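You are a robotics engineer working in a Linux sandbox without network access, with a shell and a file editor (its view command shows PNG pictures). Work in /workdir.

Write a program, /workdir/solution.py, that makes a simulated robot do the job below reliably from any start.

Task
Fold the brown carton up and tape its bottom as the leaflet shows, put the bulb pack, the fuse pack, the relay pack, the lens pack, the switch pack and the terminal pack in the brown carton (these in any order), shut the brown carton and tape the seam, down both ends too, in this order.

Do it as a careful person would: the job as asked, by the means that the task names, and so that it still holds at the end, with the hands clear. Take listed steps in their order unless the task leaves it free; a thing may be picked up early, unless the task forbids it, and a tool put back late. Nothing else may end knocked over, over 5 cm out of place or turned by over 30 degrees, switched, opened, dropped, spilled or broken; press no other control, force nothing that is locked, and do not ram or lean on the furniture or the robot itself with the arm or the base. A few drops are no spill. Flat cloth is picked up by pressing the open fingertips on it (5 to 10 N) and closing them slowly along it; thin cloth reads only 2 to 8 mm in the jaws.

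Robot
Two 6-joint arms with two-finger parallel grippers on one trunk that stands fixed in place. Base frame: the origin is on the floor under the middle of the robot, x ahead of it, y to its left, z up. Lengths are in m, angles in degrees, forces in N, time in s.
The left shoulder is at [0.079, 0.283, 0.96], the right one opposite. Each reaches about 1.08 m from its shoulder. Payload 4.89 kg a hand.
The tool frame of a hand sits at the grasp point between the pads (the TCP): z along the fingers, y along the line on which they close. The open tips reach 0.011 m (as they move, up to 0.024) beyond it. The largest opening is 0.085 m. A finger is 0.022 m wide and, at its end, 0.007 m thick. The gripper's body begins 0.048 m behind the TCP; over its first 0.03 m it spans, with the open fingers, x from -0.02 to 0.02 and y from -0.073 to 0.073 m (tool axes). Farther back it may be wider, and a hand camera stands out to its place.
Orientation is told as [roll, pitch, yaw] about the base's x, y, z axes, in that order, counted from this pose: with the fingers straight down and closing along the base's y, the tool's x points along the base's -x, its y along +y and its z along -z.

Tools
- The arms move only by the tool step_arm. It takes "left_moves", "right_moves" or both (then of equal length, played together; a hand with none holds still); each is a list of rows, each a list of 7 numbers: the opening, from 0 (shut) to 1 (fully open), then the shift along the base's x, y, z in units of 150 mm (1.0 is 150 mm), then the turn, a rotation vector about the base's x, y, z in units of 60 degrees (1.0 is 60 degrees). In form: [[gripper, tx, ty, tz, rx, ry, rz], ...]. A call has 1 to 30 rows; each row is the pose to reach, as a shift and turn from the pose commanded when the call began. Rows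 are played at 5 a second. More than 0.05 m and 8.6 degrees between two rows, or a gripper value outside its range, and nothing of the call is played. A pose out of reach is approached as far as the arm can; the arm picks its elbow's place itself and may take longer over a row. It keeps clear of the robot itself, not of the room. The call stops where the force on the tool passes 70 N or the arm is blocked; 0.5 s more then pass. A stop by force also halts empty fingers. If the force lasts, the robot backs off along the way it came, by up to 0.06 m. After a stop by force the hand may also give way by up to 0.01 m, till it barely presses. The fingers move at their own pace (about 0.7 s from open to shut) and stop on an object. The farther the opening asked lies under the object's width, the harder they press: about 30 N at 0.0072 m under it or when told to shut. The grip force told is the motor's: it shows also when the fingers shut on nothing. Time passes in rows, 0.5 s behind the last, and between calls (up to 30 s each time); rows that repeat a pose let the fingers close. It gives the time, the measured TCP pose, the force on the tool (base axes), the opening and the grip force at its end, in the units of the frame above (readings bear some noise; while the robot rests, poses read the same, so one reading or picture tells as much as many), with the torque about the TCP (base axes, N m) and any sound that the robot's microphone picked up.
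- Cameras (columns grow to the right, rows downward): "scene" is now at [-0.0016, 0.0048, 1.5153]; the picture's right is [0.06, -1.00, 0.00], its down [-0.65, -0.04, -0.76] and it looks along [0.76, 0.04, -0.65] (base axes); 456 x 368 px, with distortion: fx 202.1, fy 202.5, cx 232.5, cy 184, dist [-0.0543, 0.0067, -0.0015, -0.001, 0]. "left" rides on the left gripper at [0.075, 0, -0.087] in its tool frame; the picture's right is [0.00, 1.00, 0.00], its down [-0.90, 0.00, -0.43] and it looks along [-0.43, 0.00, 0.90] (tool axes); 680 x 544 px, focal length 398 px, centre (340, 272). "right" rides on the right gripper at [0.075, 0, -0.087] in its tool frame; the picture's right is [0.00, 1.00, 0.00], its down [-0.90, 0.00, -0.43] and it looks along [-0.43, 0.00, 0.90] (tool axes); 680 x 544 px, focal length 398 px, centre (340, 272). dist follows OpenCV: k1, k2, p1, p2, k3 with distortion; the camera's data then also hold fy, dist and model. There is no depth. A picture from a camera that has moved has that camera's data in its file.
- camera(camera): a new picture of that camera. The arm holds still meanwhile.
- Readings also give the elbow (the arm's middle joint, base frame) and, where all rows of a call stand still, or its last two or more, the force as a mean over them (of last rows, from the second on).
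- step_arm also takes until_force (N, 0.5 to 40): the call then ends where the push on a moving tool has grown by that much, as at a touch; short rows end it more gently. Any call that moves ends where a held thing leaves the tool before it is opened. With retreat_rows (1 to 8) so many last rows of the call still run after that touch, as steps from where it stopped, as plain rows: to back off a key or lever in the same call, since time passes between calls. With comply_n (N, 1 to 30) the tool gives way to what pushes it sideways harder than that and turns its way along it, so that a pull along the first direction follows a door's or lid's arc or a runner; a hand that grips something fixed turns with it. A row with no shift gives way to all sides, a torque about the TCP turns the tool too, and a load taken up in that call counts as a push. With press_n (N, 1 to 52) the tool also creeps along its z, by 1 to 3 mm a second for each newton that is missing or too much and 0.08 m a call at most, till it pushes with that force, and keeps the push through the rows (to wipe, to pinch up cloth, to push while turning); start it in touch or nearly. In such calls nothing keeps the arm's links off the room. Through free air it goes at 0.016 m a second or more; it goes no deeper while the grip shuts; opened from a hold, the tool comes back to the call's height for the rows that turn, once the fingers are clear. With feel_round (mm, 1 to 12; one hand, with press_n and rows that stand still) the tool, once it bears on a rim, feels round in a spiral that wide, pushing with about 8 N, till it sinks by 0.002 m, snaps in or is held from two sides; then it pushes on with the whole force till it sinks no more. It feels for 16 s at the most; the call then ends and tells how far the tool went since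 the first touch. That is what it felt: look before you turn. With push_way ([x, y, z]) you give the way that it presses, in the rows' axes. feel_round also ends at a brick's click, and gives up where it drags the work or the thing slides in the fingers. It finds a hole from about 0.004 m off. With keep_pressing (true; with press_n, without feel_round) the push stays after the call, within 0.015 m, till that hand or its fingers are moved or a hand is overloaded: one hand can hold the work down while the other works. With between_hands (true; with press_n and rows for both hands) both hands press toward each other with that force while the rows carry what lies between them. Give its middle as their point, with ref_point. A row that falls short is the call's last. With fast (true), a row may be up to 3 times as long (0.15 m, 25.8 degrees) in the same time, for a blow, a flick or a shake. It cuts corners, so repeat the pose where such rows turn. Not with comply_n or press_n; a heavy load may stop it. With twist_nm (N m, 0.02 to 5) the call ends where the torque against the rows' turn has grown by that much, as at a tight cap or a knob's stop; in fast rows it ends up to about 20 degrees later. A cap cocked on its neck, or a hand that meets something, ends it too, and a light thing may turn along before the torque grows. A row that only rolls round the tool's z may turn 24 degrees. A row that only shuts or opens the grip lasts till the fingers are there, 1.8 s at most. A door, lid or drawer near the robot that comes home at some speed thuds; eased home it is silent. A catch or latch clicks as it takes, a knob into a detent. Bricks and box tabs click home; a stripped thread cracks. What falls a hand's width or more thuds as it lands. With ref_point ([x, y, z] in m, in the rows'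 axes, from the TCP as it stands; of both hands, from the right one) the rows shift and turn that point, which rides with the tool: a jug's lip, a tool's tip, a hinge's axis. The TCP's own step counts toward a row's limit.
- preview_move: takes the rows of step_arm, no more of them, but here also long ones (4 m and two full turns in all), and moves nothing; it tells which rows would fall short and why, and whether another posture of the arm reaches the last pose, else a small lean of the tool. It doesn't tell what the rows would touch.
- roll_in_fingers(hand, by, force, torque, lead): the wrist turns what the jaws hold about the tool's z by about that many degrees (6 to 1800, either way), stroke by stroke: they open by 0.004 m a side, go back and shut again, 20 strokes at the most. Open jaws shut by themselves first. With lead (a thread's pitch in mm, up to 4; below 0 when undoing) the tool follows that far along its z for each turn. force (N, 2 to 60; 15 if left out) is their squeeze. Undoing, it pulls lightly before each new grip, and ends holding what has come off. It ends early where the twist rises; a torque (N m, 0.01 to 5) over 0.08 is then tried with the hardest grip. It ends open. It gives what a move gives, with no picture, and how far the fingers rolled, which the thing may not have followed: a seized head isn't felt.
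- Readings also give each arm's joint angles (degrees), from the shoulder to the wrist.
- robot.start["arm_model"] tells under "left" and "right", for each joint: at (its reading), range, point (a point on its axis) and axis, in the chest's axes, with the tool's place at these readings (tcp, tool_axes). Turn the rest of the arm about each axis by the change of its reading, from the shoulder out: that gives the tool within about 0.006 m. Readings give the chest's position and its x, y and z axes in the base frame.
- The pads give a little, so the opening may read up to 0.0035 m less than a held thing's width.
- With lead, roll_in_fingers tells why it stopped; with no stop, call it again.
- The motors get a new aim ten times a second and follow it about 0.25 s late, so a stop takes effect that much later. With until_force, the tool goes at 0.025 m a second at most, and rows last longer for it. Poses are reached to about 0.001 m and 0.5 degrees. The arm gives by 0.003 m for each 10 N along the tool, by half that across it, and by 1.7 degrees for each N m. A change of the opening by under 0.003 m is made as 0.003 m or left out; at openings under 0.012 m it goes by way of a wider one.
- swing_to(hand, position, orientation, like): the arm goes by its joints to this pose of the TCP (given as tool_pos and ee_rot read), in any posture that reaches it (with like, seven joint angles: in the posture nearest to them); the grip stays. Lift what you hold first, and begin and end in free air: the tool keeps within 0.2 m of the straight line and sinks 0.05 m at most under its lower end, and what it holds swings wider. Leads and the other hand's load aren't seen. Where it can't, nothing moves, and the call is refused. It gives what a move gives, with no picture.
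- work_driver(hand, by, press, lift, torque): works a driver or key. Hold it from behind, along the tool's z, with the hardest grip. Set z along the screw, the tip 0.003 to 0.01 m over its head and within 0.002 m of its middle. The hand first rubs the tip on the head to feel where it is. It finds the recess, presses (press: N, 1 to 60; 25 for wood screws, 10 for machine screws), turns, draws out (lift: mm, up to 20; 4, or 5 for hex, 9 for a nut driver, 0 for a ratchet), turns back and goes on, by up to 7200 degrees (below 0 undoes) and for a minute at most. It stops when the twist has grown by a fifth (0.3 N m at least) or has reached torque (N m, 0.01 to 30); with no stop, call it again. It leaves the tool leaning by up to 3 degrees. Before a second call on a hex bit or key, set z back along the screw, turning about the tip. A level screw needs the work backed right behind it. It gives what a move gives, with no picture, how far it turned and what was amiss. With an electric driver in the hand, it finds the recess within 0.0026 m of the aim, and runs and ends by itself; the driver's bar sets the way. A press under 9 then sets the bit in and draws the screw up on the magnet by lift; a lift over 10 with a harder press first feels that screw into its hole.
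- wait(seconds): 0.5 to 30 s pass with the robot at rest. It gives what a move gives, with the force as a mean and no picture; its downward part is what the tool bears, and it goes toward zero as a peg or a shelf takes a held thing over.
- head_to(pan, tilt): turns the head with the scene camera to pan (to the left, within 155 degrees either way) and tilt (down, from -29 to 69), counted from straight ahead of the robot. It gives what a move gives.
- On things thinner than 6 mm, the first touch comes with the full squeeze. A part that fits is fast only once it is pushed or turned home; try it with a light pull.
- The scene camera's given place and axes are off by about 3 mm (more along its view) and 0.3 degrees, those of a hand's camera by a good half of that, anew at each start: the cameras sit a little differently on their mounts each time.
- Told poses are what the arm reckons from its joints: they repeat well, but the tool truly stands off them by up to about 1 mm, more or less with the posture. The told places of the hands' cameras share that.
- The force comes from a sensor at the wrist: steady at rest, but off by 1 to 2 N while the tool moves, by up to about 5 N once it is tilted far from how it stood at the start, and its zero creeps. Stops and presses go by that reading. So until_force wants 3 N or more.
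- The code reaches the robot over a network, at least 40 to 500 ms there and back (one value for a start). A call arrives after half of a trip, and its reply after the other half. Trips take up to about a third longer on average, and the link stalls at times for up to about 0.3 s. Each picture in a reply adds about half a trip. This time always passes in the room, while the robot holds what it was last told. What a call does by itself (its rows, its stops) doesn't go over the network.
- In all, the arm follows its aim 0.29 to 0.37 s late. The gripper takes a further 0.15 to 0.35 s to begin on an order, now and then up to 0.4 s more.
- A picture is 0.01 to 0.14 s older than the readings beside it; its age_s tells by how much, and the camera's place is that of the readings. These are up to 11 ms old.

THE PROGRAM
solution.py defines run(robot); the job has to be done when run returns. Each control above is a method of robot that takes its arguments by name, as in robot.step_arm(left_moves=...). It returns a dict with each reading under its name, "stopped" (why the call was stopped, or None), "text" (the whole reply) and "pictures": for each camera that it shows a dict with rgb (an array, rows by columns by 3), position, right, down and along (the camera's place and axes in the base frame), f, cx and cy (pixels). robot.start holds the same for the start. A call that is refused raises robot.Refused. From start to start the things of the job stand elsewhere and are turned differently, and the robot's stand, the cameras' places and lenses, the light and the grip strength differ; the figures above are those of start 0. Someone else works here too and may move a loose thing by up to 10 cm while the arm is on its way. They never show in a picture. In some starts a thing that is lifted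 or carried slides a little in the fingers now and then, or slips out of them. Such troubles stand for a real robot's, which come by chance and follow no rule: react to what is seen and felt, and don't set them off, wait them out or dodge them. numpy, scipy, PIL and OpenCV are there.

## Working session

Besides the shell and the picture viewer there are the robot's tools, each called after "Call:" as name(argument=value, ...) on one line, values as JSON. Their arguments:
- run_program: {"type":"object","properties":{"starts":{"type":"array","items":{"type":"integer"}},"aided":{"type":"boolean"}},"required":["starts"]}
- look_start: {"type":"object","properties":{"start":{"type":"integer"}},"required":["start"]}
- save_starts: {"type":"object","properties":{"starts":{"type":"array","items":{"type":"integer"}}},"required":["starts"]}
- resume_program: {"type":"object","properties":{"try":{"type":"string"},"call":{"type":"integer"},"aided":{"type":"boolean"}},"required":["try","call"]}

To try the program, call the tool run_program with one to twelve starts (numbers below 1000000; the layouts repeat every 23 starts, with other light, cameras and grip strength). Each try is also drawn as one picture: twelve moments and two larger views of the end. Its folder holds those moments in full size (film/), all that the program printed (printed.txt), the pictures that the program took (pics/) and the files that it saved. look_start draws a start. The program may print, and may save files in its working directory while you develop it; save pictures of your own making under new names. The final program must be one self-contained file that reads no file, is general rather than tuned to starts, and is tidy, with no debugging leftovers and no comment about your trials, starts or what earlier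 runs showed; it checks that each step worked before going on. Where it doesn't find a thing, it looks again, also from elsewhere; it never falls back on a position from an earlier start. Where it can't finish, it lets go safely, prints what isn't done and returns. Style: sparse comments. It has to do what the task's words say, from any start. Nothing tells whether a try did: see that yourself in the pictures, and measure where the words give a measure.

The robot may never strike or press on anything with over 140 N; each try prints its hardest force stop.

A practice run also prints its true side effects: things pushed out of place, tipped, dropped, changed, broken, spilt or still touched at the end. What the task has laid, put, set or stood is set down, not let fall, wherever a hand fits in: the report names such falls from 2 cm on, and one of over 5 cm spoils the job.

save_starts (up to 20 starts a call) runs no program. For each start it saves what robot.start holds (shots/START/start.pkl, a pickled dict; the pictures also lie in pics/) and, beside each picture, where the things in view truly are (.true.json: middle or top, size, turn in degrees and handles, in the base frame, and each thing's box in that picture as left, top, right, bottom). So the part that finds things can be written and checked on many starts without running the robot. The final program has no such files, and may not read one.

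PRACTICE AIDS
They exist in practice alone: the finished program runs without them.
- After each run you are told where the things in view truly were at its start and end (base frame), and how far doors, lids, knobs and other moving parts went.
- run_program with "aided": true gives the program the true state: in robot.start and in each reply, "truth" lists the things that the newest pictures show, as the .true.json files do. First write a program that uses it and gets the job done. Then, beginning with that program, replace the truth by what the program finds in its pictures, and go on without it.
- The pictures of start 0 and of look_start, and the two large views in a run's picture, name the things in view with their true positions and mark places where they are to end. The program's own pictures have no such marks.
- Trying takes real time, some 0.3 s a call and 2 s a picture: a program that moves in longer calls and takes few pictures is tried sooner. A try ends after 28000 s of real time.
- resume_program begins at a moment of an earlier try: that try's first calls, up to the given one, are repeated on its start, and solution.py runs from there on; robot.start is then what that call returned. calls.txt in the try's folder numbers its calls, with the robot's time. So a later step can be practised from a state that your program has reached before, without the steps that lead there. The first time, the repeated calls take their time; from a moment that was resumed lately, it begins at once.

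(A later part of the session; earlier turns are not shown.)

View /workdir/runs/051_start0/film.png

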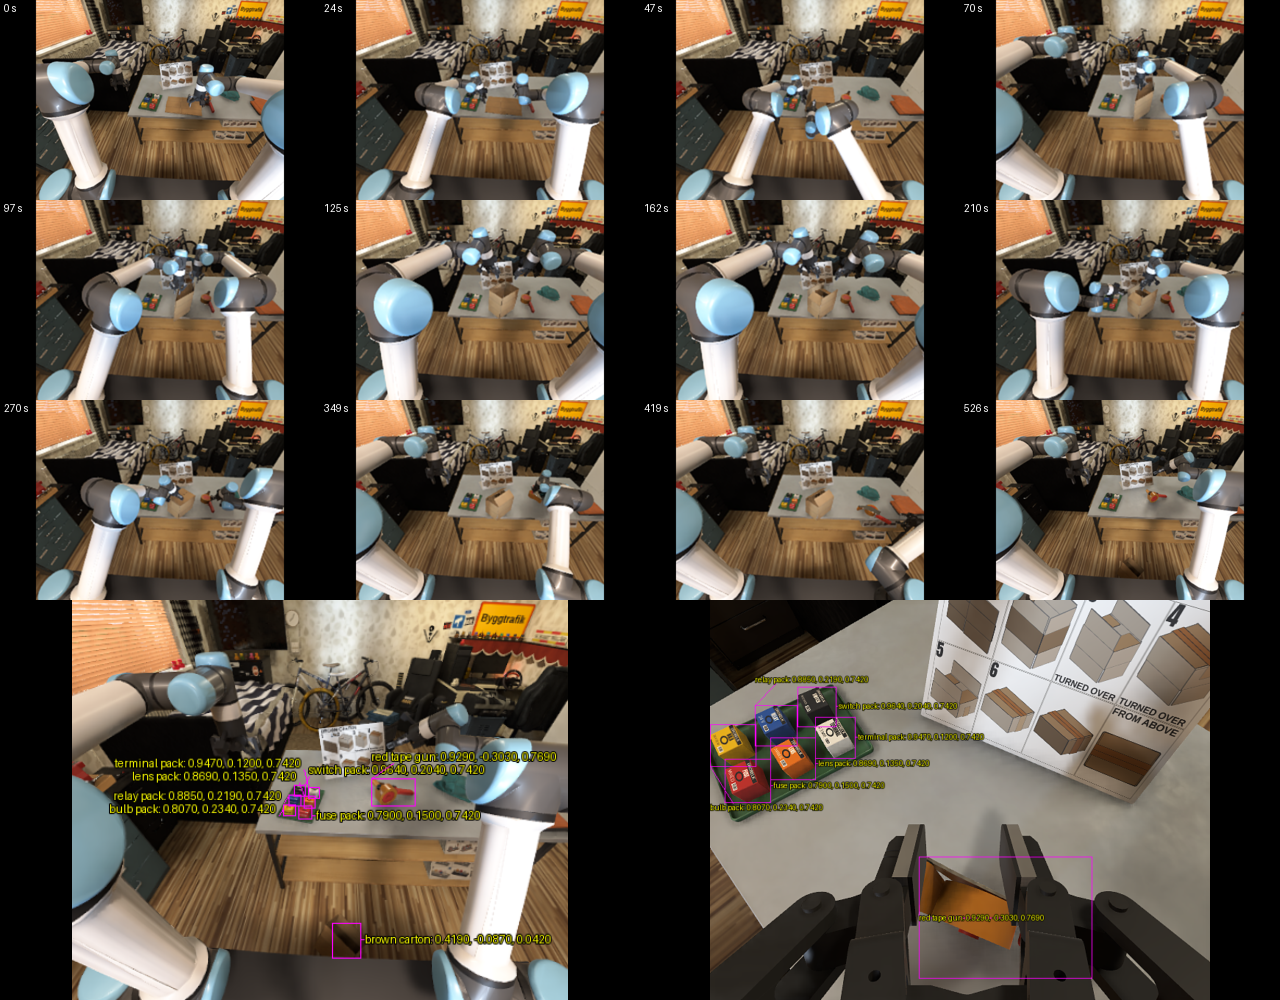

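```bash
cd /workdir && wc -l src/* && cat src/e_job.py
```

```text
  354 src/a_geo.py
  362 src/b_see.py
  194 src/c_arms.py
  362 src/d_ways.py
  833 src/e_job.py
   10 src/z_run.py
 2115 total


# ---------------------------------------------------------------- the job

FLIPS = list(itertools.product((1, -1), repeat=2))
OPENINGS = list(itertools.product((20, 28, 36), (0, 10, 20)))
SQUARINGS = [(lean, bend, left, -right) for bend in (0, 20) for lean in (0, 15) for left, right in FLIPS]
SHORT_FOLDS = [(leans, *flips) for leans in ((20, 20), (10, 10), (0, 0), (20, 0)) for flips in FLIPS]
SIDE_HOLDS = [(50,), (58,), (42,)]
TIPPINGS = list(itertools.product((45, 30, 60, 20), (60, 75, 45, 90), (1, -1)))
SHIFTINGS = list(itertools.product(('right', 'left'), (0, 20, -20), (1, -1)))
SURVEYS = [((0.66, 0.06, 1.22, 5), (0.66, -0.44, 1.22, 5)), ((0.68, 0.25, 1.25, 8), (0.68, -0.62, 1.25, 8)),
           ((0.62, -0.05, 1.15, 18), (0.62, -0.35, 1.15, 18))]
VIEWPOINTS = [(swing, slant) for slant in (36, 44, 52) for swing in (12, 25, 0)]
STEEP_VIEWPOINTS = [(swing, slant) for slant in (8, 18, 27) for swing in (12, 0)] + VIEWPOINTS
END_VIEWPOINTS = [(swing, slant) for swing in (90, 80, 70) for slant in (60, 52)]
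SLOTS = [(-1, 1), (-1, -1), (1, 1), (1, -1), (0, 1), (0, -1)]
STOWING_GRIPS = [(1, lean) for lean in (6, -20, 0, 12, -14, -26)]
RELAY_GRIPS = [(across, lean) for lean in (0, 15, 30, -15, 42) for across in (1, 0)]
GUN_LEAN, GUN_SAG = 35, 6
GUN_GRIPS = list(itertools.product((0, 20, -15, 35), (0, 1)))
RAKINGS = [(yaw, lean) for lean in (0, 20, 35, 50) for yaw in (0, 30, -30, 60)]
OVERSHEAR = 138
HOLDING, ROLLING = 19, 7.5


def footprint(boxes):
    points, _ = edge_points(boxes, 0.02)
    return np.column_stack([points, np.zeros(len(points))])


def walls(carton):
    return carton.boxes()[::2] if carton.stance in ('inverted', 'upright') else carton.boxes()


def gun_balls(hold):
    return placed(GUN_BALLS, hold.roller - hold.R @ ROLLER, hold.R)


def riding(pack, before, after):
    """A pack in the carton, after that has moved."""
    x, y, _ = after.middle + turn(EZ, after.yaw - before.yaw) @ (pack.middle - before.middle)
    return replace(pack, x=x, y=y, yaw=pack.yaw + after.yaw - before.yaw)


def lies_on(upper, lower):
    return upper.floor > lower.floor + 0.02 and over(lower.boxes()[0], upper.middle[:2], 0.015)


def moved(a, b):
    return math.hypot(a.x - b.x, a.y - b.y) + abs(wrap(a.yaw - b.yaw, 180)) * 0.002


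class Job(Arms):
    def __init__(self, robot):
        super().__init__(robot)
        self.white = {}
        self.edge = self.end = self.tray = self.carton = self.gun = self.gun_place = self.hold = None
        self.packs, self.packed = {}, {}
        self.bearers = ()

    # -------------------------------------------------------- what stands where

    def table(self):
        return Box(vec(self.edge + 0.4, -0.4, TABLE - 0.04), np.eye(3), vec(0.4, 1.0, 0.04))

    def things(self, but=None):
        """What stands on the table, apart from the carton and the pack named."""
        boxes = [Box(vec(self.edge + 0.62, -0.4, TABLE), np.eye(3), vec(0.2, 1.0, 0.2))]
        boxes += self.gun.boxes() if self.gun and not self.hold else []
        if self.packs or self.packed:
            return boxes + [self.tray] + [pack.boxes()[0] for name, pack in {**self.packs, **self.packed}.items() if name != but]
        return boxes + [self.tray, self.tray._replace(half=self.tray.half + (-0.02, -0.02, 0.03))]

    def scenery(self, but=None):
        return [self.table()] + self.things(but)

    def on_table(self, beyond=-0.004):
        return (MAP[..., 0] > self.edge - beyond) & (MAP[..., 0] < self.edge + 0.45 + beyond) & (MAP[..., 1] < self.end - 0.004)

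    def travel(self, h, goal):
        boxes = self.scenery() + self.carton.boxes() if self.carton else [Box(vec(1.0, 0, 0.7), np.eye(3), vec(0.5, 1.5, 0.12))]
        self.move(h, *self.route(h, goal, boxes))

    def park(self, h):
        self.travel(h, REST[h]._replace(g=self.aim[h].g))

    def arrive(self, ways):
        """Takes the hands to the first poses of their ways; one that is in the other's way makes room first."""
        goals = {h: way[0] for h, way in ways.items()}
        for h, goal in goals.items():
            there = arm_balls(h, joints(h, goal), goal, self.load[h])
            if apart(there, self.balls(OTHER[h])) < 0.03 and math.dist(self.aim[h].p, goal.p) > 0.03:
                self.park(OTHER[h])
            self.travel(h, goal)

    def views(self, *hands):
        views = self.look(*hands)
        for h, view in zip(hands, views):
            if h not in self.white:
                self.white[h] = table_white(view)
            view.balance(self.white[h])
        return views

    def overview(self, poses):
        self.arrive({h: [Pose(vec(x, y, z), leaning(0, lean), 1)] for h, (x, y, z, lean) in zip(SIDE, poses)})
        return self.views(LEFT, RIGHT)

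    def survey(self):
        views, carton = [], None
        for poses in SURVEYS:
            views += self.overview(poses)
            self.edge, self.end = find_table(views) or (None, None)
            if self.edge:
                self.tray = self.tray or find_tray(views, self.on_table())
                self.gun = self.gun or find_gun(views, self.on_table())
                carton = carton or find_flat_carton(views, self.on_table(), self.edge)
            if self.tray and self.gun and carton:
                self.carton, self.gun_place = carton, self.gun
                return
        raise Failed('the carton, the tray or the tape gun was not found')

    def view_of(self, target, viewpoints, distance):
        """Pictures of a place, from viewpoints that the hands have room to take."""
        boxes = self.scenery() + self.carton.boxes()
        resting = {h: [self.aim[h]] for h in SIDE if h not in viewpoints}

        def rate(ways, least):
            room = margin(ways, boxes, least=least)
            return min(room, margin({**ways, **resting}, [], least=least)) if resting else room

        options = itertools.product(*([(h, [viewing(h, target, *o, distance)]) for o in viewpoints[h]] for h in viewpoints))
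        self.arrive(choose(map(dict, options), rate, 0.025))
        return self.views(*viewpoints)

    def see_carton(self, free=(), viewpoints=dict.fromkeys(SIDE, VIEWPOINTS), others=()):
        """Measures the carton's place and the angles named in free; searches round, also for the other guesses, if it is not there."""
        guess = self.carton
        for distance in (0.42, 0.52):
            views = self.view_of(guess.middle + EZ * 0.02, viewpoints, distance)
            found = max((fit_carton(views, g, self.edge, 0.02, free) for g in (guess, *others)), key=quality_of)
            if found[1] < 0.65:
                found = max(found, *(search_carton(views, g, self.edge, free) for g in (guess, *others)), key=quality_of)
            if found[1] > 0.55:
                self.carton = found[0]
                self.packed = {name: riding(pack, guess, self.carton) for name, pack in self.packed.items()}
                return views
        raise Failed('the carton was not found')

    def stays(self, hands):
        return outline_fit(self.views(*hands), self.carton, self.edge) > 0.3

    def prepare(self, build, options, work=walls, boxes=None):
        """Chooses a plan, hovers at its start and makes sure that the carton is still where the plan has it."""
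        for _ in range(3):
            carton = self.carton
            option = choose(options, lambda o, least: margin(flattened(build(carton, *o)), boxes or self.scenery(),
                                                             work(carton), self.load, least))
            plan = build(carton, *option)
            self.arrive(plan['hover'])
            if self.stays(plan['hover']):
                return plan
            self.see_carton()
            if moved(carton, self.carton) < 0.008:
                self.arrive(plan['hover'])
                return build(self.carton, *option)
        raise Failed('the carton does not stay in place')

    def pinch(self, *hands):
        self.grip(**dict.fromkeys(hands, 0.0))
        self.check_pinch(*hands)

    def check_pinch(self, *hands):
        if not all(0.001 < self.width(h) < 0.009 for h in hands):
            raise Failed('a flap is not in the fingers')

    # -------------------------------------------------------- folding

    def spots(self, carton, yaws, insets, clear):
        """Places for the carton, as far to the left as the other things allow."""
        things = self.things()
        for inset, yaw in itertools.product(insets, yaws):
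            places = (replace(carton, x=self.edge + inset, y=y, yaw=yaw) for y in np.arange(-0.14, -0.5, -0.01))
            yield from itertools.islice((spot for spot in places if gap(footprint(walls(spot)), things) > clear), 1)

    def work_spot(self, stance, clears):
        """Where both arms have room to square, shut and tape the carton."""
        hold = gun_hold(GUN_LEAN + GUN_SAG)

        def rate(spot, least):
            tasks = [(lambda *o: short_flaps_plan(spot, 125, *o), SHORT_FOLDS, None),
                     (lambda *o: taping_plan(spot, hold, *o), SIDE_HOLDS, None)]
            if stance == 'inverted':
                tasks.append((lambda *o: squaring_plan(sheared(spot), spot, OVERSHEAR, *o), SQUARINGS, None))
            room = 1.0
            for build, options, load in tasks:
                room = min(room, best(options, lambda o, low: margin(flattened(build(*o)), [self.table()], (), load, low), need=least)[1])
                if room <= least:
                    break
            return room

        blank = Carton(0, 0, 0, stance)
        return choose((spot for clear in clears for spot in self.spots(blank, (-48, -54, -42), (0.105, 0.09, 0.078), clear)), rate)

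    def draw_carton_near(self):
        """Slides the flat carton to where both hands reach it, if it does not lie there."""
        flat, things = self.carton, self.things()

        def rate(place, least):
            if gap(footprint(blended(flat, place, 0.5).boxes()), things) < min(0.0, gap(footprint(flat.boxes()), things) - 0.001):
                return -1.0
            return best(OPENINGS, lambda o, low: margin(flattened(opening_plan(place, *o)), things, [self.table()], least=low), 0.008, least)[1]

        if rate(flat, -1.0) < 0.004:
            yaws = np.clip(flat.yaw, -100, -75), -90, -80
            goal = choose((spot for clear in (0.025, 0.012, 0.002) for spot in self.spots(flat, yaws, (0.12, 0.14, 0.1), clear)), rate, 0.008)
            plan = self.prepare(lambda carton: dragging_plan(carton, goal), [()])
            self.do(plan['near'])
            self.do(plan['drag'], step=0.005)
            self.do(plan['leave'])
            self.carton = goal
            self.see_carton()

    def stand_carton(self):
        self.draw_carton_near()
        self.spot = self.work_spot('inverted', (0.03, 0.018))
        plan = self.prepare(opening_plan, OPENINGS, work=lambda flat: [self.table()], boxes=self.things())
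        self.do(plan['near'], step=0.02)
        self.do(plan['pin'], step=0.004)
        self.do(plan['scoop'], step=0.003)
        self.do(plan['reach'], step=0.004, angle=3)
        self.pinch(RIGHT)
        self.do(plan['open'], step=0.02)
        self.do(plan['leave'])
        self.check_pinch(RIGHT)
        self.park(LEFT)
        standing = sheared(self.spot)
        plan = standing_plan(self.aim[RIGHT], standing)
        self.bearers = RIGHT,
        self.do(plan['swing'], step=0.02, angle=5)
        self.check_pinch(RIGHT)
        self.do(plan['stand'], step=0.005)
        self.bearers = ()
        self.grip(right=0.3)
        self.do(plan['leave'])
        self.carton = standing
        self.see_carton(('corner',))

    def square_carton(self):
        for _ in range(3):
            plan = self.prepare(lambda carton, *o: squaring_plan(carton, self.spot, OVERSHEAR, *o), SQUARINGS)
            self.do(plan['reach'], step=0.015, guard=12)
            self.pinch(LEFT, RIGHT)
            self.do(plan['shear'], step=0.02)
            self.do(plan['square'], step=0.02)
            self.grip(left=0.6, right=0.6)
            self.do(plan['leave'])
            self.carton = self.spot
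            self.see_carton(('corner',))
            if abs(self.carton.corner - 90) < 6:
                self.carton = replace(self.carton, corner=90)
                return
        raise Failed('the carton does not stay square')

    def fold_short_flaps(self):
        for enough in (57, 50, 45):
            plan = self.prepare(lambda carton, *o: short_flaps_plan(carton, 125, *o), SHORT_FOLDS)
            self.do(plan['fold'], step=0.02, guard=20)
            self.do(plan['leave'])
            self.carton = replace(self.carton, near=62, far=62)
            self.see_carton(('near', 'far'))
            if min(self.carton.near, self.carton.far) > enough:
                return
        raise Failed('the short flaps do not stay down')

    def fold_long_flaps(self):
        """Ends with the left hand holding both flaps shut."""
        plan = self.prepare(long_flaps_plan, [()])
        self.do(plan['reach'], step=0.02)
        self.pinch(LEFT)
        self.do(plan['press'], step=0.02, guard=25)
        self.do(plan['lay'], guard=25)
        self.do(plan['cross'])
        self.do(plan['shut right'], step=0.02, guard=25)
        self.do(plan['ease'])
        self.grip(left=0.25)
        self.do(plan['change'])
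        self.hold_shut(plan)

    def shut_again(self):
        plan = self.prepare(shutting_plan, [()])
        self.do(plan['reach'], step=0.02, guard=12)
        self.do(plan['shut right'], step=0.02, guard=25)
        self.hold_shut(plan)

    def hold_shut(self, plan):
        self.carton = replace(self.carton, near=90, far=90, left=90, right=90)
        free = self.resting_force(LEFT)
        self.do(plan['shut left'], step=0.015)
        self.do(plan['leave'])
        self.bear(LEFT, lambda x: {LEFT: [straddling(self.carton, 90, -x)]}, -EZ, HOLDING, free, 0.012)
        self.see_carton(viewpoints={RIGHT: VIEWPOINTS})

    # -------------------------------------------------------- taping

    def see_gun(self):
        """Measures the gun anew, looking farther round if need be."""
        places = [self.gun.at(HANDLE)] * 2 + [(self.gun.middle + self.carton.middle) / 2, vec(self.edge + 0.15, -0.6, TABLE)]
        roll = None
        for place, distance in zip(places, (0.36, 0.5, 0.45, 0.55)):
            views = self.view_of(roll.at(ROLL) - EX * 0.04 if roll else place, {RIGHT: STEEP_VIEWPOINTS}, distance)
            gun, quality = fit_gun(views, self.gun, 0.008)
            gun = gun if quality > 0.8 and self.gun is self.gun_place else find_gun(views, self.on_table(0.18))
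            print('   #%d gun' % self.robot.n, gun and (fmt(gun), gun.side), round(quality, 2), roll and fmt(roll))
            if gun:
                break
            roll = find_roll(*views, self.on_table() & (MAP[..., 1] > -0.8), self.carton.boxes() + self.things()[-2:]) or roll
< truncated lines 326-536 >
....do(plan['near'], step=0.02)
        self.wait()
        free, press = self.force(RIGHT) - self.force(LEFT), -0.001
        for _ in range(8):
            plan = build(self.carton, press)
            self.do(plan['squeeze'], step=0.002)
            self.wait()
            squeeze = (self.force(RIGHT) - self.force(LEFT) - free) @ carton.e / 2
            if squeeze > 9:
                break
            press += 0.0015 if squeeze < 5 else 0.001
        else:
            raise Failed('the hands do not meet the carton')
        self.bearers = LEFT, RIGHT
        self.do(plan['carry'], step=0.015, angle=5)
        self.do(plan['set'], step=0.004)
        self.bearers = ()
        self.do(plan['leave'], step=0.015)
        self.carton = goal
        self.see_carton(others=[carton])

    def turn_over(self):
        while self.carton.stance != 'upright':
            self.tip_carton()

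    def shift_carton(self, goal):
        self.park(LEFT)
        plan = self.prepare(lambda carton, *o: shifting_plan(carton, goal, *o), SHIFTINGS)
        self.do(plan['reach'], step=0.015, guard=12)
        self.pinch(RIGHT)
        self.do(plan['slide'], step=0.015, angle=5)
        self.grip(right=0.4)
        self.do(plan['leave'])
        self.carton = replace(self.carton, x=goal.x, y=goal.y, yaw=goal.yaw)
        self.see_carton()

    def open_wide(self):
        self.spot = self.work_spot('upright', (0.05, 0.035, 0.02))
        if moved(self.carton, self.spot) > 0.015:
            self.shift_carton(self.spot)
        for beyond in (82, 88, 88):
            self.spread_flaps(beyond)
            if max(self.carton.left, self.carton.right) < -26:
                return
        raise Failed('the long flaps do not stay apart')

    def spread_flaps(self, beyond):
        plan = self.prepare(lambda carton, *o: spreading_plan(carton, beyond, *o), [(20, -1), (20, 1), (35, -1), (35, 1)])
        self.do(plan['spread'], step=0.02, guard=20)
        self.do(plan['leave'])
        self.carton = replace(self.carton, left=46 - beyond, right=46 - beyond)
        self.see_carton(('left', 'right'))

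    # -------------------------------------------------------- packing

    def floor_at(self, x, y):
        if over(self.carton.inside, vec(x, y)):
            return TABLE + 1.5 * CARD
        return TABLE + 0.004 * over(self.tray, vec(x, y))

    def note_pack(self, name, pack):
        self.packs.pop(name, None)
        self.packed.pop(name, None)
        (self.packed if over(self.carton.inside, pack.middle[:2]) else self.packs)[name] = pack

    def seek_packs(self, names, place):
        """Looks for packs round place, and then all over the work area."""
        names = list(names)
        for name in names:
            self.packed.pop(name, None)
        for target, distance, radius in ((place, 0.3, 0.22), (self.carton.middle, 0.36, 0.2), (place, 0.45, 0.4), (self.carton.middle, 0.5, 0.5)):
            h = LEFT if target[1] > self.carton.y + 0.1 else RIGHT
            self.park(OTHER[h])
            view, = self.view_of(target, {h: STEEP_VIEWPOINTS}, distance)
            region = self.on_table() & (np.linalg.norm(MAP - target[:2], axis=2) < radius)
            for name in list(names):
                known = [pack.boxes()[0] for other, pack in {**self.packs, **self.packed}.items() if other not in names]
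                pack = find_pack(view, name, region, self.floor_at, self.carton.boxes() + self.gun.boxes() + known)
                print('   #%d seek %s' % (self.robot.n, name), pack and pack_error(self.robot.truth, name, pack))
                if pack:
                    self.note_pack(name, pack)
                    names.remove(name)
            if not names:
                return
        raise Failed('the %s pack was not found' % names[0])

    def pack_stays(self, name, h):
        """Measures a pack anew from close by; tells whether it is about where it was thought to be."""
        pack = {**self.packs, **self.packed}[name]
        (view,), hidden = self.views(h), self.things(name) + self.carton.boxes()
        if name in self.packed and bears_label(view, name, pack, hidden):
            return True
        found, quality = fit_pack(view, name, pack, (0, 90), hidden)
        print('   #%d %s q%.2f' % (self.robot.n, name, quality), found and pack_error(self.robot.truth, name, found))
        if quality > 0.7:
            self.note_pack(name, replace(found, yaw=pack.yaw + wrap(found.yaw - pack.yaw, 180)))
        return quality > 0.7

    def best_half(self, build, boxes, least):
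        """Which way round the hand has more room for a plan, and how much."""
        return best((0, 1), lambda half, low: margin(flattened(build(half)), boxes, least=low), need=least)

    def best_transfer(self, h, name, pack, berth, grips, least=-0.003):
        """The hand, the grip and the hand's half turns at both ends that suit a transfer best, with their room."""
        boxes = self.scenery(name)[1:] + self.carton.boxes()
        found, top = None, least
        for grip in grips:
            taken, room = self.best_half(lambda half: fetching_plan(h, pack, *grip, half), boxes, top)
            if taken is not None:
                put, left = self.best_half(lambda half: setting_plan(h, berth, *grip, half), boxes, top)
                if put is not None:
                    found, top = (h, grip, taken, put), min(room, left)
            if top > 0.008:
                break
        return found, top

    def berth_for(self, name):
        size, others = self.packs[name].size, [pack.boxes()[0] for pack in self.packed.values()]
        floor = [berth_in(self.carton, size, *slot) for slot in SLOTS]
        tops = [berth_in(self.carton, size, 0, row, box.c[2] + box.half[2]) for row in (1, -1, 0) for box in others
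                if box.c[2] < TABLE + 0.04 and over(box, self.carton.at(0, 0.033 * row, 0)[:2], -0.008)]
        for berth in floor + tops:
            if gap(footprint(berth.pack.boxes()), others) > -0.002:
                yield berth

    def relay_places(self, name):
        """Free places for a pack, those first that both hands reach most easily."""
        things = self.things(name) + self.carton.boxes()
        places = [vec(self.edge + inset, y, TABLE) for inset in np.arange(0.045, 0.3, 0.02) for y in np.arange(self.gun.y, self.end - 0.05, 0.02)]
        for place in sorted(places, key=lambda p: max(math.dist(p, shoulder(LEFT)) - 0.08, math.dist(p, shoulder(RIGHT)))):
            on_tray = over(self.tray, place[:2], -0.045)
            clear = gap(vec([*place[:2], TABLE + 0.02 + 0.03 * on_tray, 0.0]), things) > (0.037 if on_tray else 0.04)
            if clear and not over(self.carton.inside, place[:2]):
                for yaw in range(0, 180, 15):
                    yield Berth(Pack(*place[:2], yaw, self.floor_at(*place[:2]), self.packs[name].size), EX, 0, 0.05)

    def next_move(self, name):
        """A transfer into the carton, or else one to a place from where the right hand can go on."""
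        pack = self.packs[name]
        for berth in self.berth_for(name):
            for h in (RIGHT, LEFT):
                transfer, _ = self.best_transfer(h, name, pack, berth, STOWING_GRIPS)
                if transfer:
                    return berth, transfer
            boxes = self.scenery(name)[1:] + self.carton.boxes()
            grips = [g for g in STOWING_GRIPS if self.best_half(lambda half: setting_plan(RIGHT, berth, *g, half), boxes, -0.003)[0] is not None]
            for relay in self.relay_places(name) if grips else ():
                if any(self.best_half(lambda half: fetching_plan(RIGHT, relay.pack, *g, half), boxes, 0.004)[0] is not None for g in grips):
                    for h in SIDE:
                        transfer, _ = self.best_transfer(h, name, pack, relay, RELAY_GRIPS, 0.001)
                        if transfer:
                            return relay, transfer
        raise Failed('no hand can take the %s pack to the carton' % name)

    def take_pack(self, name, h, *grip):
        """Tells whether the hand has lifted the pack."""
        pack = self.packs[name]
        self.park(OTHER[h])
        self.arrive(fetching_plan(h, pack, *grip)['hover'])
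        if not self.pack_stays(name, h):
            self.seek_packs([name], pack.middle)
            return False
        if moved(pack, self.packs[name]) > 0.04:
            return False
        pack = self.packs[name]
        plan = fetching_plan(h, pack, *grip)
        self.do(plan['hover'])
        if self.play(plan['reach'], step=0.02, guard=10):
            if self.clasp(h, pack.size[grip[0]]):
                self.load[h] = vec([0, 0, 0.02, 0.036])
                self.play(self.gripping(plan['lift']), step=0.015)
                return True
            self.grip(**{h: plan['reach'][h][0].g})
        self.do(plan['hover'])
        return False

    def clasp(self, h, width):
        """Shuts the fingers on a pack no farther than is needed to hold it, since a hard grip crushes it."""
        for under in (0.0013, 0.003, 0.0045):
            self.grip(**{h: (width + 0.004) / SPAN})
            if self.width(h) > width + 0.006:
                break
            self.grip(**{h: (width - under) / SPAN})
            print('   clasp %.4f %.1f' % (self.width(h), self.squeeze(h)))
            if self.squeeze(h) > 2.5:
                return True
        return False

    def lower_pack(self, h, plan):
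        """Takes the held pack to a berth and lets go of it if it gets down there."""
        self.arrive(self.gripping(plan['hover']))
        self.stays([h])
        self.play(self.gripping(plan['sink']), step=0.02, guard=8)
        short = self.pose(h).p[2] - plan['sink'][h][-1].p[2]
        print('   short %.4f %.4f %.1f' % (short, self.width(h), self.squeeze(h)))
        if short > 0.014:
            self.do(self.gripping(plan['hover']), step=0.02)
            return False
        self.load[h] = None
        self.grip(**{h: plan['release'][h][0].g})
        self.do(plan['leave'], step=0.02)
        return True

    def move_pack(self, name):
        berth, (h, grip, taken, put) = self.next_move(name)
        print('   ', name, h, grip, taken, put, fmt(berth.pack), berth.roll)
        if not self.take_pack(name, h, *grip, taken):
            return
        pack = self.packs.pop(name)
        if self.lower_pack(h, setting_plan(h, berth, *grip, put)):
            self.note_pack(name, berth.pack)
            if not self.pack_stays(name, h):
                self.seek_packs([name], berth.pack.middle)
        elif self.lower_pack(h, setting_plan(h, Berth(pack, EX, 0, 0.05), *grip, taken)):
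            self.note_pack(name, pack)
            self.take_stock()
        else:
            raise Failed('there is no place for the %s pack' % name)

    def take_stock(self):
        """Measures the carton anew and makes sure of the packs that are thought to be in it."""
        self.see_carton()
        self.park(LEFT)
        view, = self.view_of(self.carton.middle, {RIGHT: STEEP_VIEWPOINTS}, 0.3)
        there = [name for name, pack in self.packed.items() if bears_label(view, name, pack, self.carton.boxes())]
        there += [name for name, pack in self.packed.items() if any(lies_on(self.packed[upper], pack) for upper in there)]
        missing = [name for name in PACK_TINTS if name not in self.packs and name not in there]
        print('   missing', missing)
        if missing:
            self.seek_packs(missing, self.tray.c)

    def pack_up(self):
        self.seek_packs([name for name in PACK_TINTS if name not in self.packed], self.tray.c)
        for _ in range(24):
            if not self.packs:
                self.take_stock()
            if not self.packs:
                return
            self.move_pack(min(self.packs, key=lambda name: math.dist(self.packs[name].middle, shoulder(RIGHT))))
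        raise Failed('the packs do not get into the carton')

    # -------------------------------------------------------- the whole job

    def let_go(self):
        """Sets down what is held and takes the hands up."""
        if self.hold:
            self.play({RIGHT: [up(self.aim[RIGHT], 0.1)]}, step=0.015)
            self.put_gun_down()
        bearers = self.bearers or [h for h in SIDE if self.load[h] is not None and not self.hold]
        if bearers:
            depth = min(self.aim[h].p[2] for h in bearers) - TABLE - 0.03
            self.play({h: [up(self.aim[h], -depth)] for h in bearers}, step=0.01, guard=6)
        self.hold, self.bearers, self.load = None, (), dict.fromkeys(SIDE)
        self.grip(**{h: min(1.0, self.width(h) / SPAN + 0.15) for h in SIDE})
        for h in SIDE:
            if self.aim[h].p[2] < TABLE + 0.26:
                pose = backed(self.aim[h], 0.04)
                self.play({h: [pose, up(pose, max(0.0, TABLE + 0.26 - pose.p[2]))]}, step=0.02, guard=25)

    def look_again(self):
        """Finds out how the carton has been left."""
        carton = self.carton
        if carton and carton.stance in ('flat', 'side'):
            self.see_carton(others=[tipped(carton)] if carton.stance == 'side' else [])
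        elif carton and carton.right > 35:
            self.carton = replace(carton, left=52, right=52)
            self.see_carton(others=[replace(carton, left=90, right=90)])
        elif carton:
            self.see_carton(('corner', *FLAPS), others=[replace(carton, near=60, far=60)])

    def fold_up(self):
        if not self.carton:
            self.survey()
        if self.carton.stance == 'flat':
            self.stand_carton()
        self.square_carton()

    def withdraw(self):
        self.park(RIGHT)
        self.park(LEFT)

    def work(self):
        """Takes the steps in turn, each up to four times; returns those that are not done and the reason."""
        steps = [('fold the carton up', self.fold_up), ('tape its bottom', self.seal), ('put the tape gun aside', self.restore_gun),
                 ('turn the carton over', self.turn_over), ('open it wide', self.open_wide), ('put the packs in', self.pack_up),
                 ('shut it and tape the seam', self.seal), ('put the tape gun back', self.restore_gun), ('take the hands away', self.withdraw)]
        failures = []
        while steps and len(failures) < 4:
            try:
                if failures:
                    self.let_go()
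                    self.look_again()
                steps[0][1]()
                steps, failures = steps[1:], []
            except (Failed, self.robot.Refused) as failure:
                self.report(failure)
                failures.append(str(failure))
        return [name for name, _ in steps], failures

    def report(self, failure):
        pass


def sheared(spot):
    """How the carton stands, a little short of its spot, before it is squared."""
    return replace(spot, x=spot.x - 0.015 * spot.e[0], y=spot.y - 0.015 * spot.e[1], corner=30)
```

```bash
cd /workdir && sed -n 312,540p src/e_job.py
```

```text
            gun, quality = fit_gun(views, self.gun, 0.008)
            gun = gun if quality > 0.8 and self.gun is self.gun_place else find_gun(views, self.on_table(0.18))
            print('   #%d gun' % self.robot.n, gun and (fmt(gun), gun.side), round(quality, 2), roll and fmt(roll))
            if gun:
                break
            roll = find_roll(*views, self.on_table() & (MAP[..., 1] > -0.8), self.carton.boxes() + self.things()[-2:]) or roll
        if not gun and not roll:
            raise Failed('the tape gun was not found')
        self.gun = gun or roll

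    def take_gun(self):
        for _ in range(3):
            self.see_gun()
            if self.gun.side < 1:
                raise Failed('the tape gun does not lie ready')
            grasp = on_handle(self.gun, GUN_LEAN)
            if margin({RIGHT: [backed(grasp, 0.12), grasp]}, [self.table(), self.tray] + self.carton.boxes()) < -0.003:
                raise Failed('there is no room to take the tape gun')
            self.travel(RIGHT, backed(grasp, 0.12))
            if fit_gun(self.views(RIGHT), self.gun, 0.003)[1] > 0.6:
                break
        else:
            raise Failed('the tape gun does not stay in place')
        self.move(RIGHT, grasp, step=0.02, guard=12)
        self.grip_handle()
        self.gun_place, self.hold = self.gun, gun_hold(GUN_LEAN + GUN_SAG)
        self.load[RIGHT] = gun_balls(self.hold)
        self.move(RIGHT, up(grasp, 0.01, 0), step=0.005)
        self.move(RIGHT, up(grasp, 0.05, 0), step=0.015)

    def grip_handle(self):
        self.grip(right=0.0)
        if not 0.015 < self.width(RIGHT) < 0.042:
            raise Failed('the handle of the tape gun is not in the fingers')

    def gun_rest(self):
        """The right hand with the held gun lying in its place."""
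        R = turn(EZ, self.gun_place.yaw) @ self.hold.R.T
        return Pose(self.gun_place.at(ROLLER) - R @ self.hold.roller, R, 0)

    def put_gun_down(self):
        rest = self.gun_rest()
        self.travel(RIGHT, up(rest, 0.036))
        self.move(RIGHT, rest, step=0.004)
        self.gun, self.hold, self.load[RIGHT] = self.gun_place, None, None
        self.grip(right=0.6)
        self.move(RIGHT, backed(rest, 0.11, 0.6))

    def check_loads(self):
        try:
            super().check_loads()
        except Slipped:
            if self.hold:
                hand = self.pose(RIGHT)
                self.gun, self.hold = Gun(*hand.p[:2], bearing(hand.R @ self.hold.R[:, 0])), None
            raise

    def low_way(self, start):
        def rate(way, least):
            return min(margin({RIGHT: way}, [self.table()], least=least),
                       margin({RIGHT: way}, self.things() + self.carton.boxes(), load=self.load, least=least))

        return choose((bringing_way(self.carton, self.hold, start, (self.edge + 0.18, self.carton.y - aside), yaw)
                       for yaw in (-80, -60, -40) for aside in (0.38, 0.42)), rate, 0.008)

    def fetch_gun(self):
        """Brings the gun to the far end of the seam, and measures how it lies in the fingers."""
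        for _ in range(3):
            self.take_gun()
            empty, = self.views(LEFT)
            self.move(RIGHT, *self.low_way(self.aim[RIGHT]), step=0.03)
            hold = find_roller(*self.views(LEFT), empty, self.pose(RIGHT), self.hold)
            print('   hold', hold and '%.4f %.1f' % (np.linalg.norm(hold.roller), np.degrees(np.arccos(-hold.R[0, 0]))))
            if hold:
                self.hold, self.load[RIGHT] = hold, gun_balls(hold)
                return
            self.put_gun_back()
        raise Failed('the roller of the tape gun is not seen')

    def put_gun_back(self):
        self.move(RIGHT, *self.low_way(self.gun_rest())[::-1], step=0.03)
        self.put_gun_down()

    def restore_gun(self):
        """Brings a fallen gun back to its place, the right way up."""
        for _ in range(8):
            if self.gun is self.gun_place:
                return
            self.park(LEFT)
            self.see_gun()
            gun = self.gun
            goal = Gun(self.edge - 0.014, -0.7, 50, -1) if gun.side < 0 else self.gun_place
            if not gun.side:
                self.rake_gun()
            elif math.dist(gun.at(ROLL), goal.at(ROLL)) + math.dist(gun.middle, goal.middle) > 0.025:
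                self.slide_gun(goal)
            elif gun.side < 0:
                self.handle_gun(righting_plan(gun), replace(gun, side=1))
            else:
                self.gun_place = gun
        raise Failed('the tape gun does not get back to its place')

    def handle_gun(self, plan, goal):
        self.arrive(plan['hover'])
        self.do(plan['reach'], step=0.02, guard=12)
        self.grip_handle()
        self.do(plan['carry'], step=0.015, angle=6, guard=25)
        self.do(plan['leave'], step=0.02)
        self.gun = replace(goal)

    def slide_gun(self, goal):
        """Slides the gun as far toward goal as one grip allows."""
        gun, boxes = self.gun, [self.table(), self.tray] + self.carton.boxes()
        gaps = [gap(footprint(gun_between(gun, goal, t).boxes()), boxes[1:]) for t in np.linspace(0, 1, 16)]
        for share in (1, 0.7, 0.4) if min(gaps) > min(-0.005, gaps[0] - 0.004) else ():
            stop = gun_between(gun, goal, share)
            grip, _ = best(GUN_GRIPS, lambda o, least: margin(flattened(sliding_plan(gun, stop, *o)), boxes, least=least), 0.003)
            print('   slide', share, grip, np.round([gaps[0], min(gaps)], 3))
            if grip:
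                return self.handle_gun(sliding_plan(gun, stop, *grip), stop)
        self.rake_gun()

    def rake_gun(self):
        """Draws the gun by its roll to where there is room all round it."""
        roll, boxes = self.gun.at(ROLL + EZ * 0.029), [self.table(), self.tray] + self.carton.boxes()
        goal = vec(self.edge + 0.12, self.carton.y - 0.37, roll[2])
        print('   rake', roll, goal)
        plan = raking_plan(roll, goal, *choose(RAKINGS, lambda o, least: margin(flattened(raking_plan(roll, goal, *o)), boxes, least=least)))
        self.arrive(plan['hover'])
        if not self.play(plan['touch'], step=0.01, guard=6):
            self.play({RIGHT: [shifted(up(self.aim[RIGHT], -0.004), (goal - roll) * t) for t in (0, 1)]}, step=0.01)
        self.move(RIGHT, up(self.aim[RIGHT], 0.08))
        self.gun = replace(self.gun, x=self.gun.x + goal[0] - roll[0], y=self.gun.y + goal[1] - roll[1])

    def bear(self, h, stage, way, force, free, extra):
        """Finds the extra press in a stage that makes a hand push along way with about that force."""
        for tolerance in (0.1, 0.1, 0.1, 0.15, 0.2, 0.3, 0.35, 0.35):
            self.do(stage(extra), step=0.003)
            missing = force + (self.resting_force(h) - free) @ way
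            print('   bear %.4f %.1f' % (extra, force - missing))
            if -0.25 * force < missing < tolerance * force:
                return extra
            extra += float(np.clip(missing / 1200, -0.004, 0.004))
        raise Failed('the carton is not felt where it should be')

    def resting_force(self, h):
        self.wait()
        return self.force(h)

    def tape_seam(self):
        carton = self.carton
        lean, = choose(SIDE_HOLDS, lambda o, least: margin(flattened(taping_plan(carton, self.hold, *o)), [self.table()], least=least))

        def plan(**press):
            return taping_plan(carton, self.hold, lean, **press)

        hanging = self.force(RIGHT)
        self.do(plan()['behind'], step=0.02)
        far = self.bear(RIGHT, lambda x: plan(far=x)['far wall'], -carton.e, ROLLING, self.resting_force(RIGHT), -0.003)
        self.do(plan(far=far)['rise'], step=0.005)
        lid = self.bear(RIGHT, lambda x: plan(lid=x)['lid'], -EZ, ROLLING, hanging, 0.0)
        self.do(plan(lid=lid)['first third'], step=0.005)
        self.do(plan()['change'])
        self.bear(LEFT, lambda x: plan(beside=x)['beside'], -EZ, HOLDING, self.resting_force(LEFT), 0.004)
        self.do(plan(lid=lid)['seam'], step=0.006)
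        self.do(plan(lid=lid)['corner'], step=0.004)
        free = self.resting_force(RIGHT)
        near = self.bear(RIGHT, lambda x: plan(lid=lid, near=x)['near wall'], carton.e, ROLLING, free, -0.001)
        self.do(plan(near=near)['sink'], step=0.004)
        print('   sunk', (self.resting_force(RIGHT) - free) @ carton.e, self.force(LEFT))
        self.do(plan()['part'], step=0.008)
        with contextlib.suppress(Slipped):
            self.do(plan()['back'])
            self.put_gun_back()

    def seal(self):
        self.restore_gun()
        if self.carton.right > 35:
            self.shut_again()
        else:
            if max(self.carton.left, self.carton.right) > 12:
                self.spread_flaps(60)
            self.fold_short_flaps()
            self.fold_long_flaps()
        self.fetch_gun()
        self.tape_seam()
        self.check_tape()

    def check_tape(self):
        views = self.see_carton(viewpoints={LEFT: VIEWPOINTS, RIGHT: END_VIEWPOINTS})
        shares = [tape_share(views, self.carton, k) for k in (-1, 0, 1)]
        print('   tape', shares)
        if min(shares) < 0.7:
            raise Failed('the tape does not lie along the seam and down both ends')

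    # -------------------------------------------------------- turning over

    def tip_carton(self):
        carton = self.carton

        def options(h, goal, least):
            def rate(o, low):
                way = tipping_way(carton, goal, h, *o, 0.003)
                return min(margin({h: sum(way.values(), [])}, self.scenery(), least=low),
                           margin({h: way['hover'] + way['near']}, [], carton.boxes()) + 0.005,
                           margin({h: way['leave']}, [], goal.boxes()) + 0.005)
            return best(TIPPINGS, rate, 0.015, least)

        goal = choose(self.spots(tipped(carton), (-88, -80, -96), (0.1, 0.085, 0.12), 0.03),
                      lambda spot, least: min(options(h, spot, least)[1] for h in (RIGHT, LEFT)))
        ways = {h: options(h, goal, -0.003)[0] for h in SIDE}

        def build(carton, press=0.002):
            return joined(*(tipping_way(carton, goal, h, *ways[h], press) for h in SIDE))

        plan = self.prepare(build, [()], work=lambda carton: [])
        self.do(plan['near'], step=0.02)
        self.wait()
        free, press = self.force(RIGHT) - self.force(LEFT), -0.001
        for _ in range(8):
            plan = build(self.carton, press)
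            self.do(plan['squeeze'], step=0.002)
            self.wait()
            squeeze = (self.force(RIGHT) - self.force(LEFT) - free) @ carton.e / 2
            if squeeze > 9:
                break
            press += 0.0015 if squeeze < 5 else 0.001
        else:
            raise Failed('the hands do not meet the carton')
```

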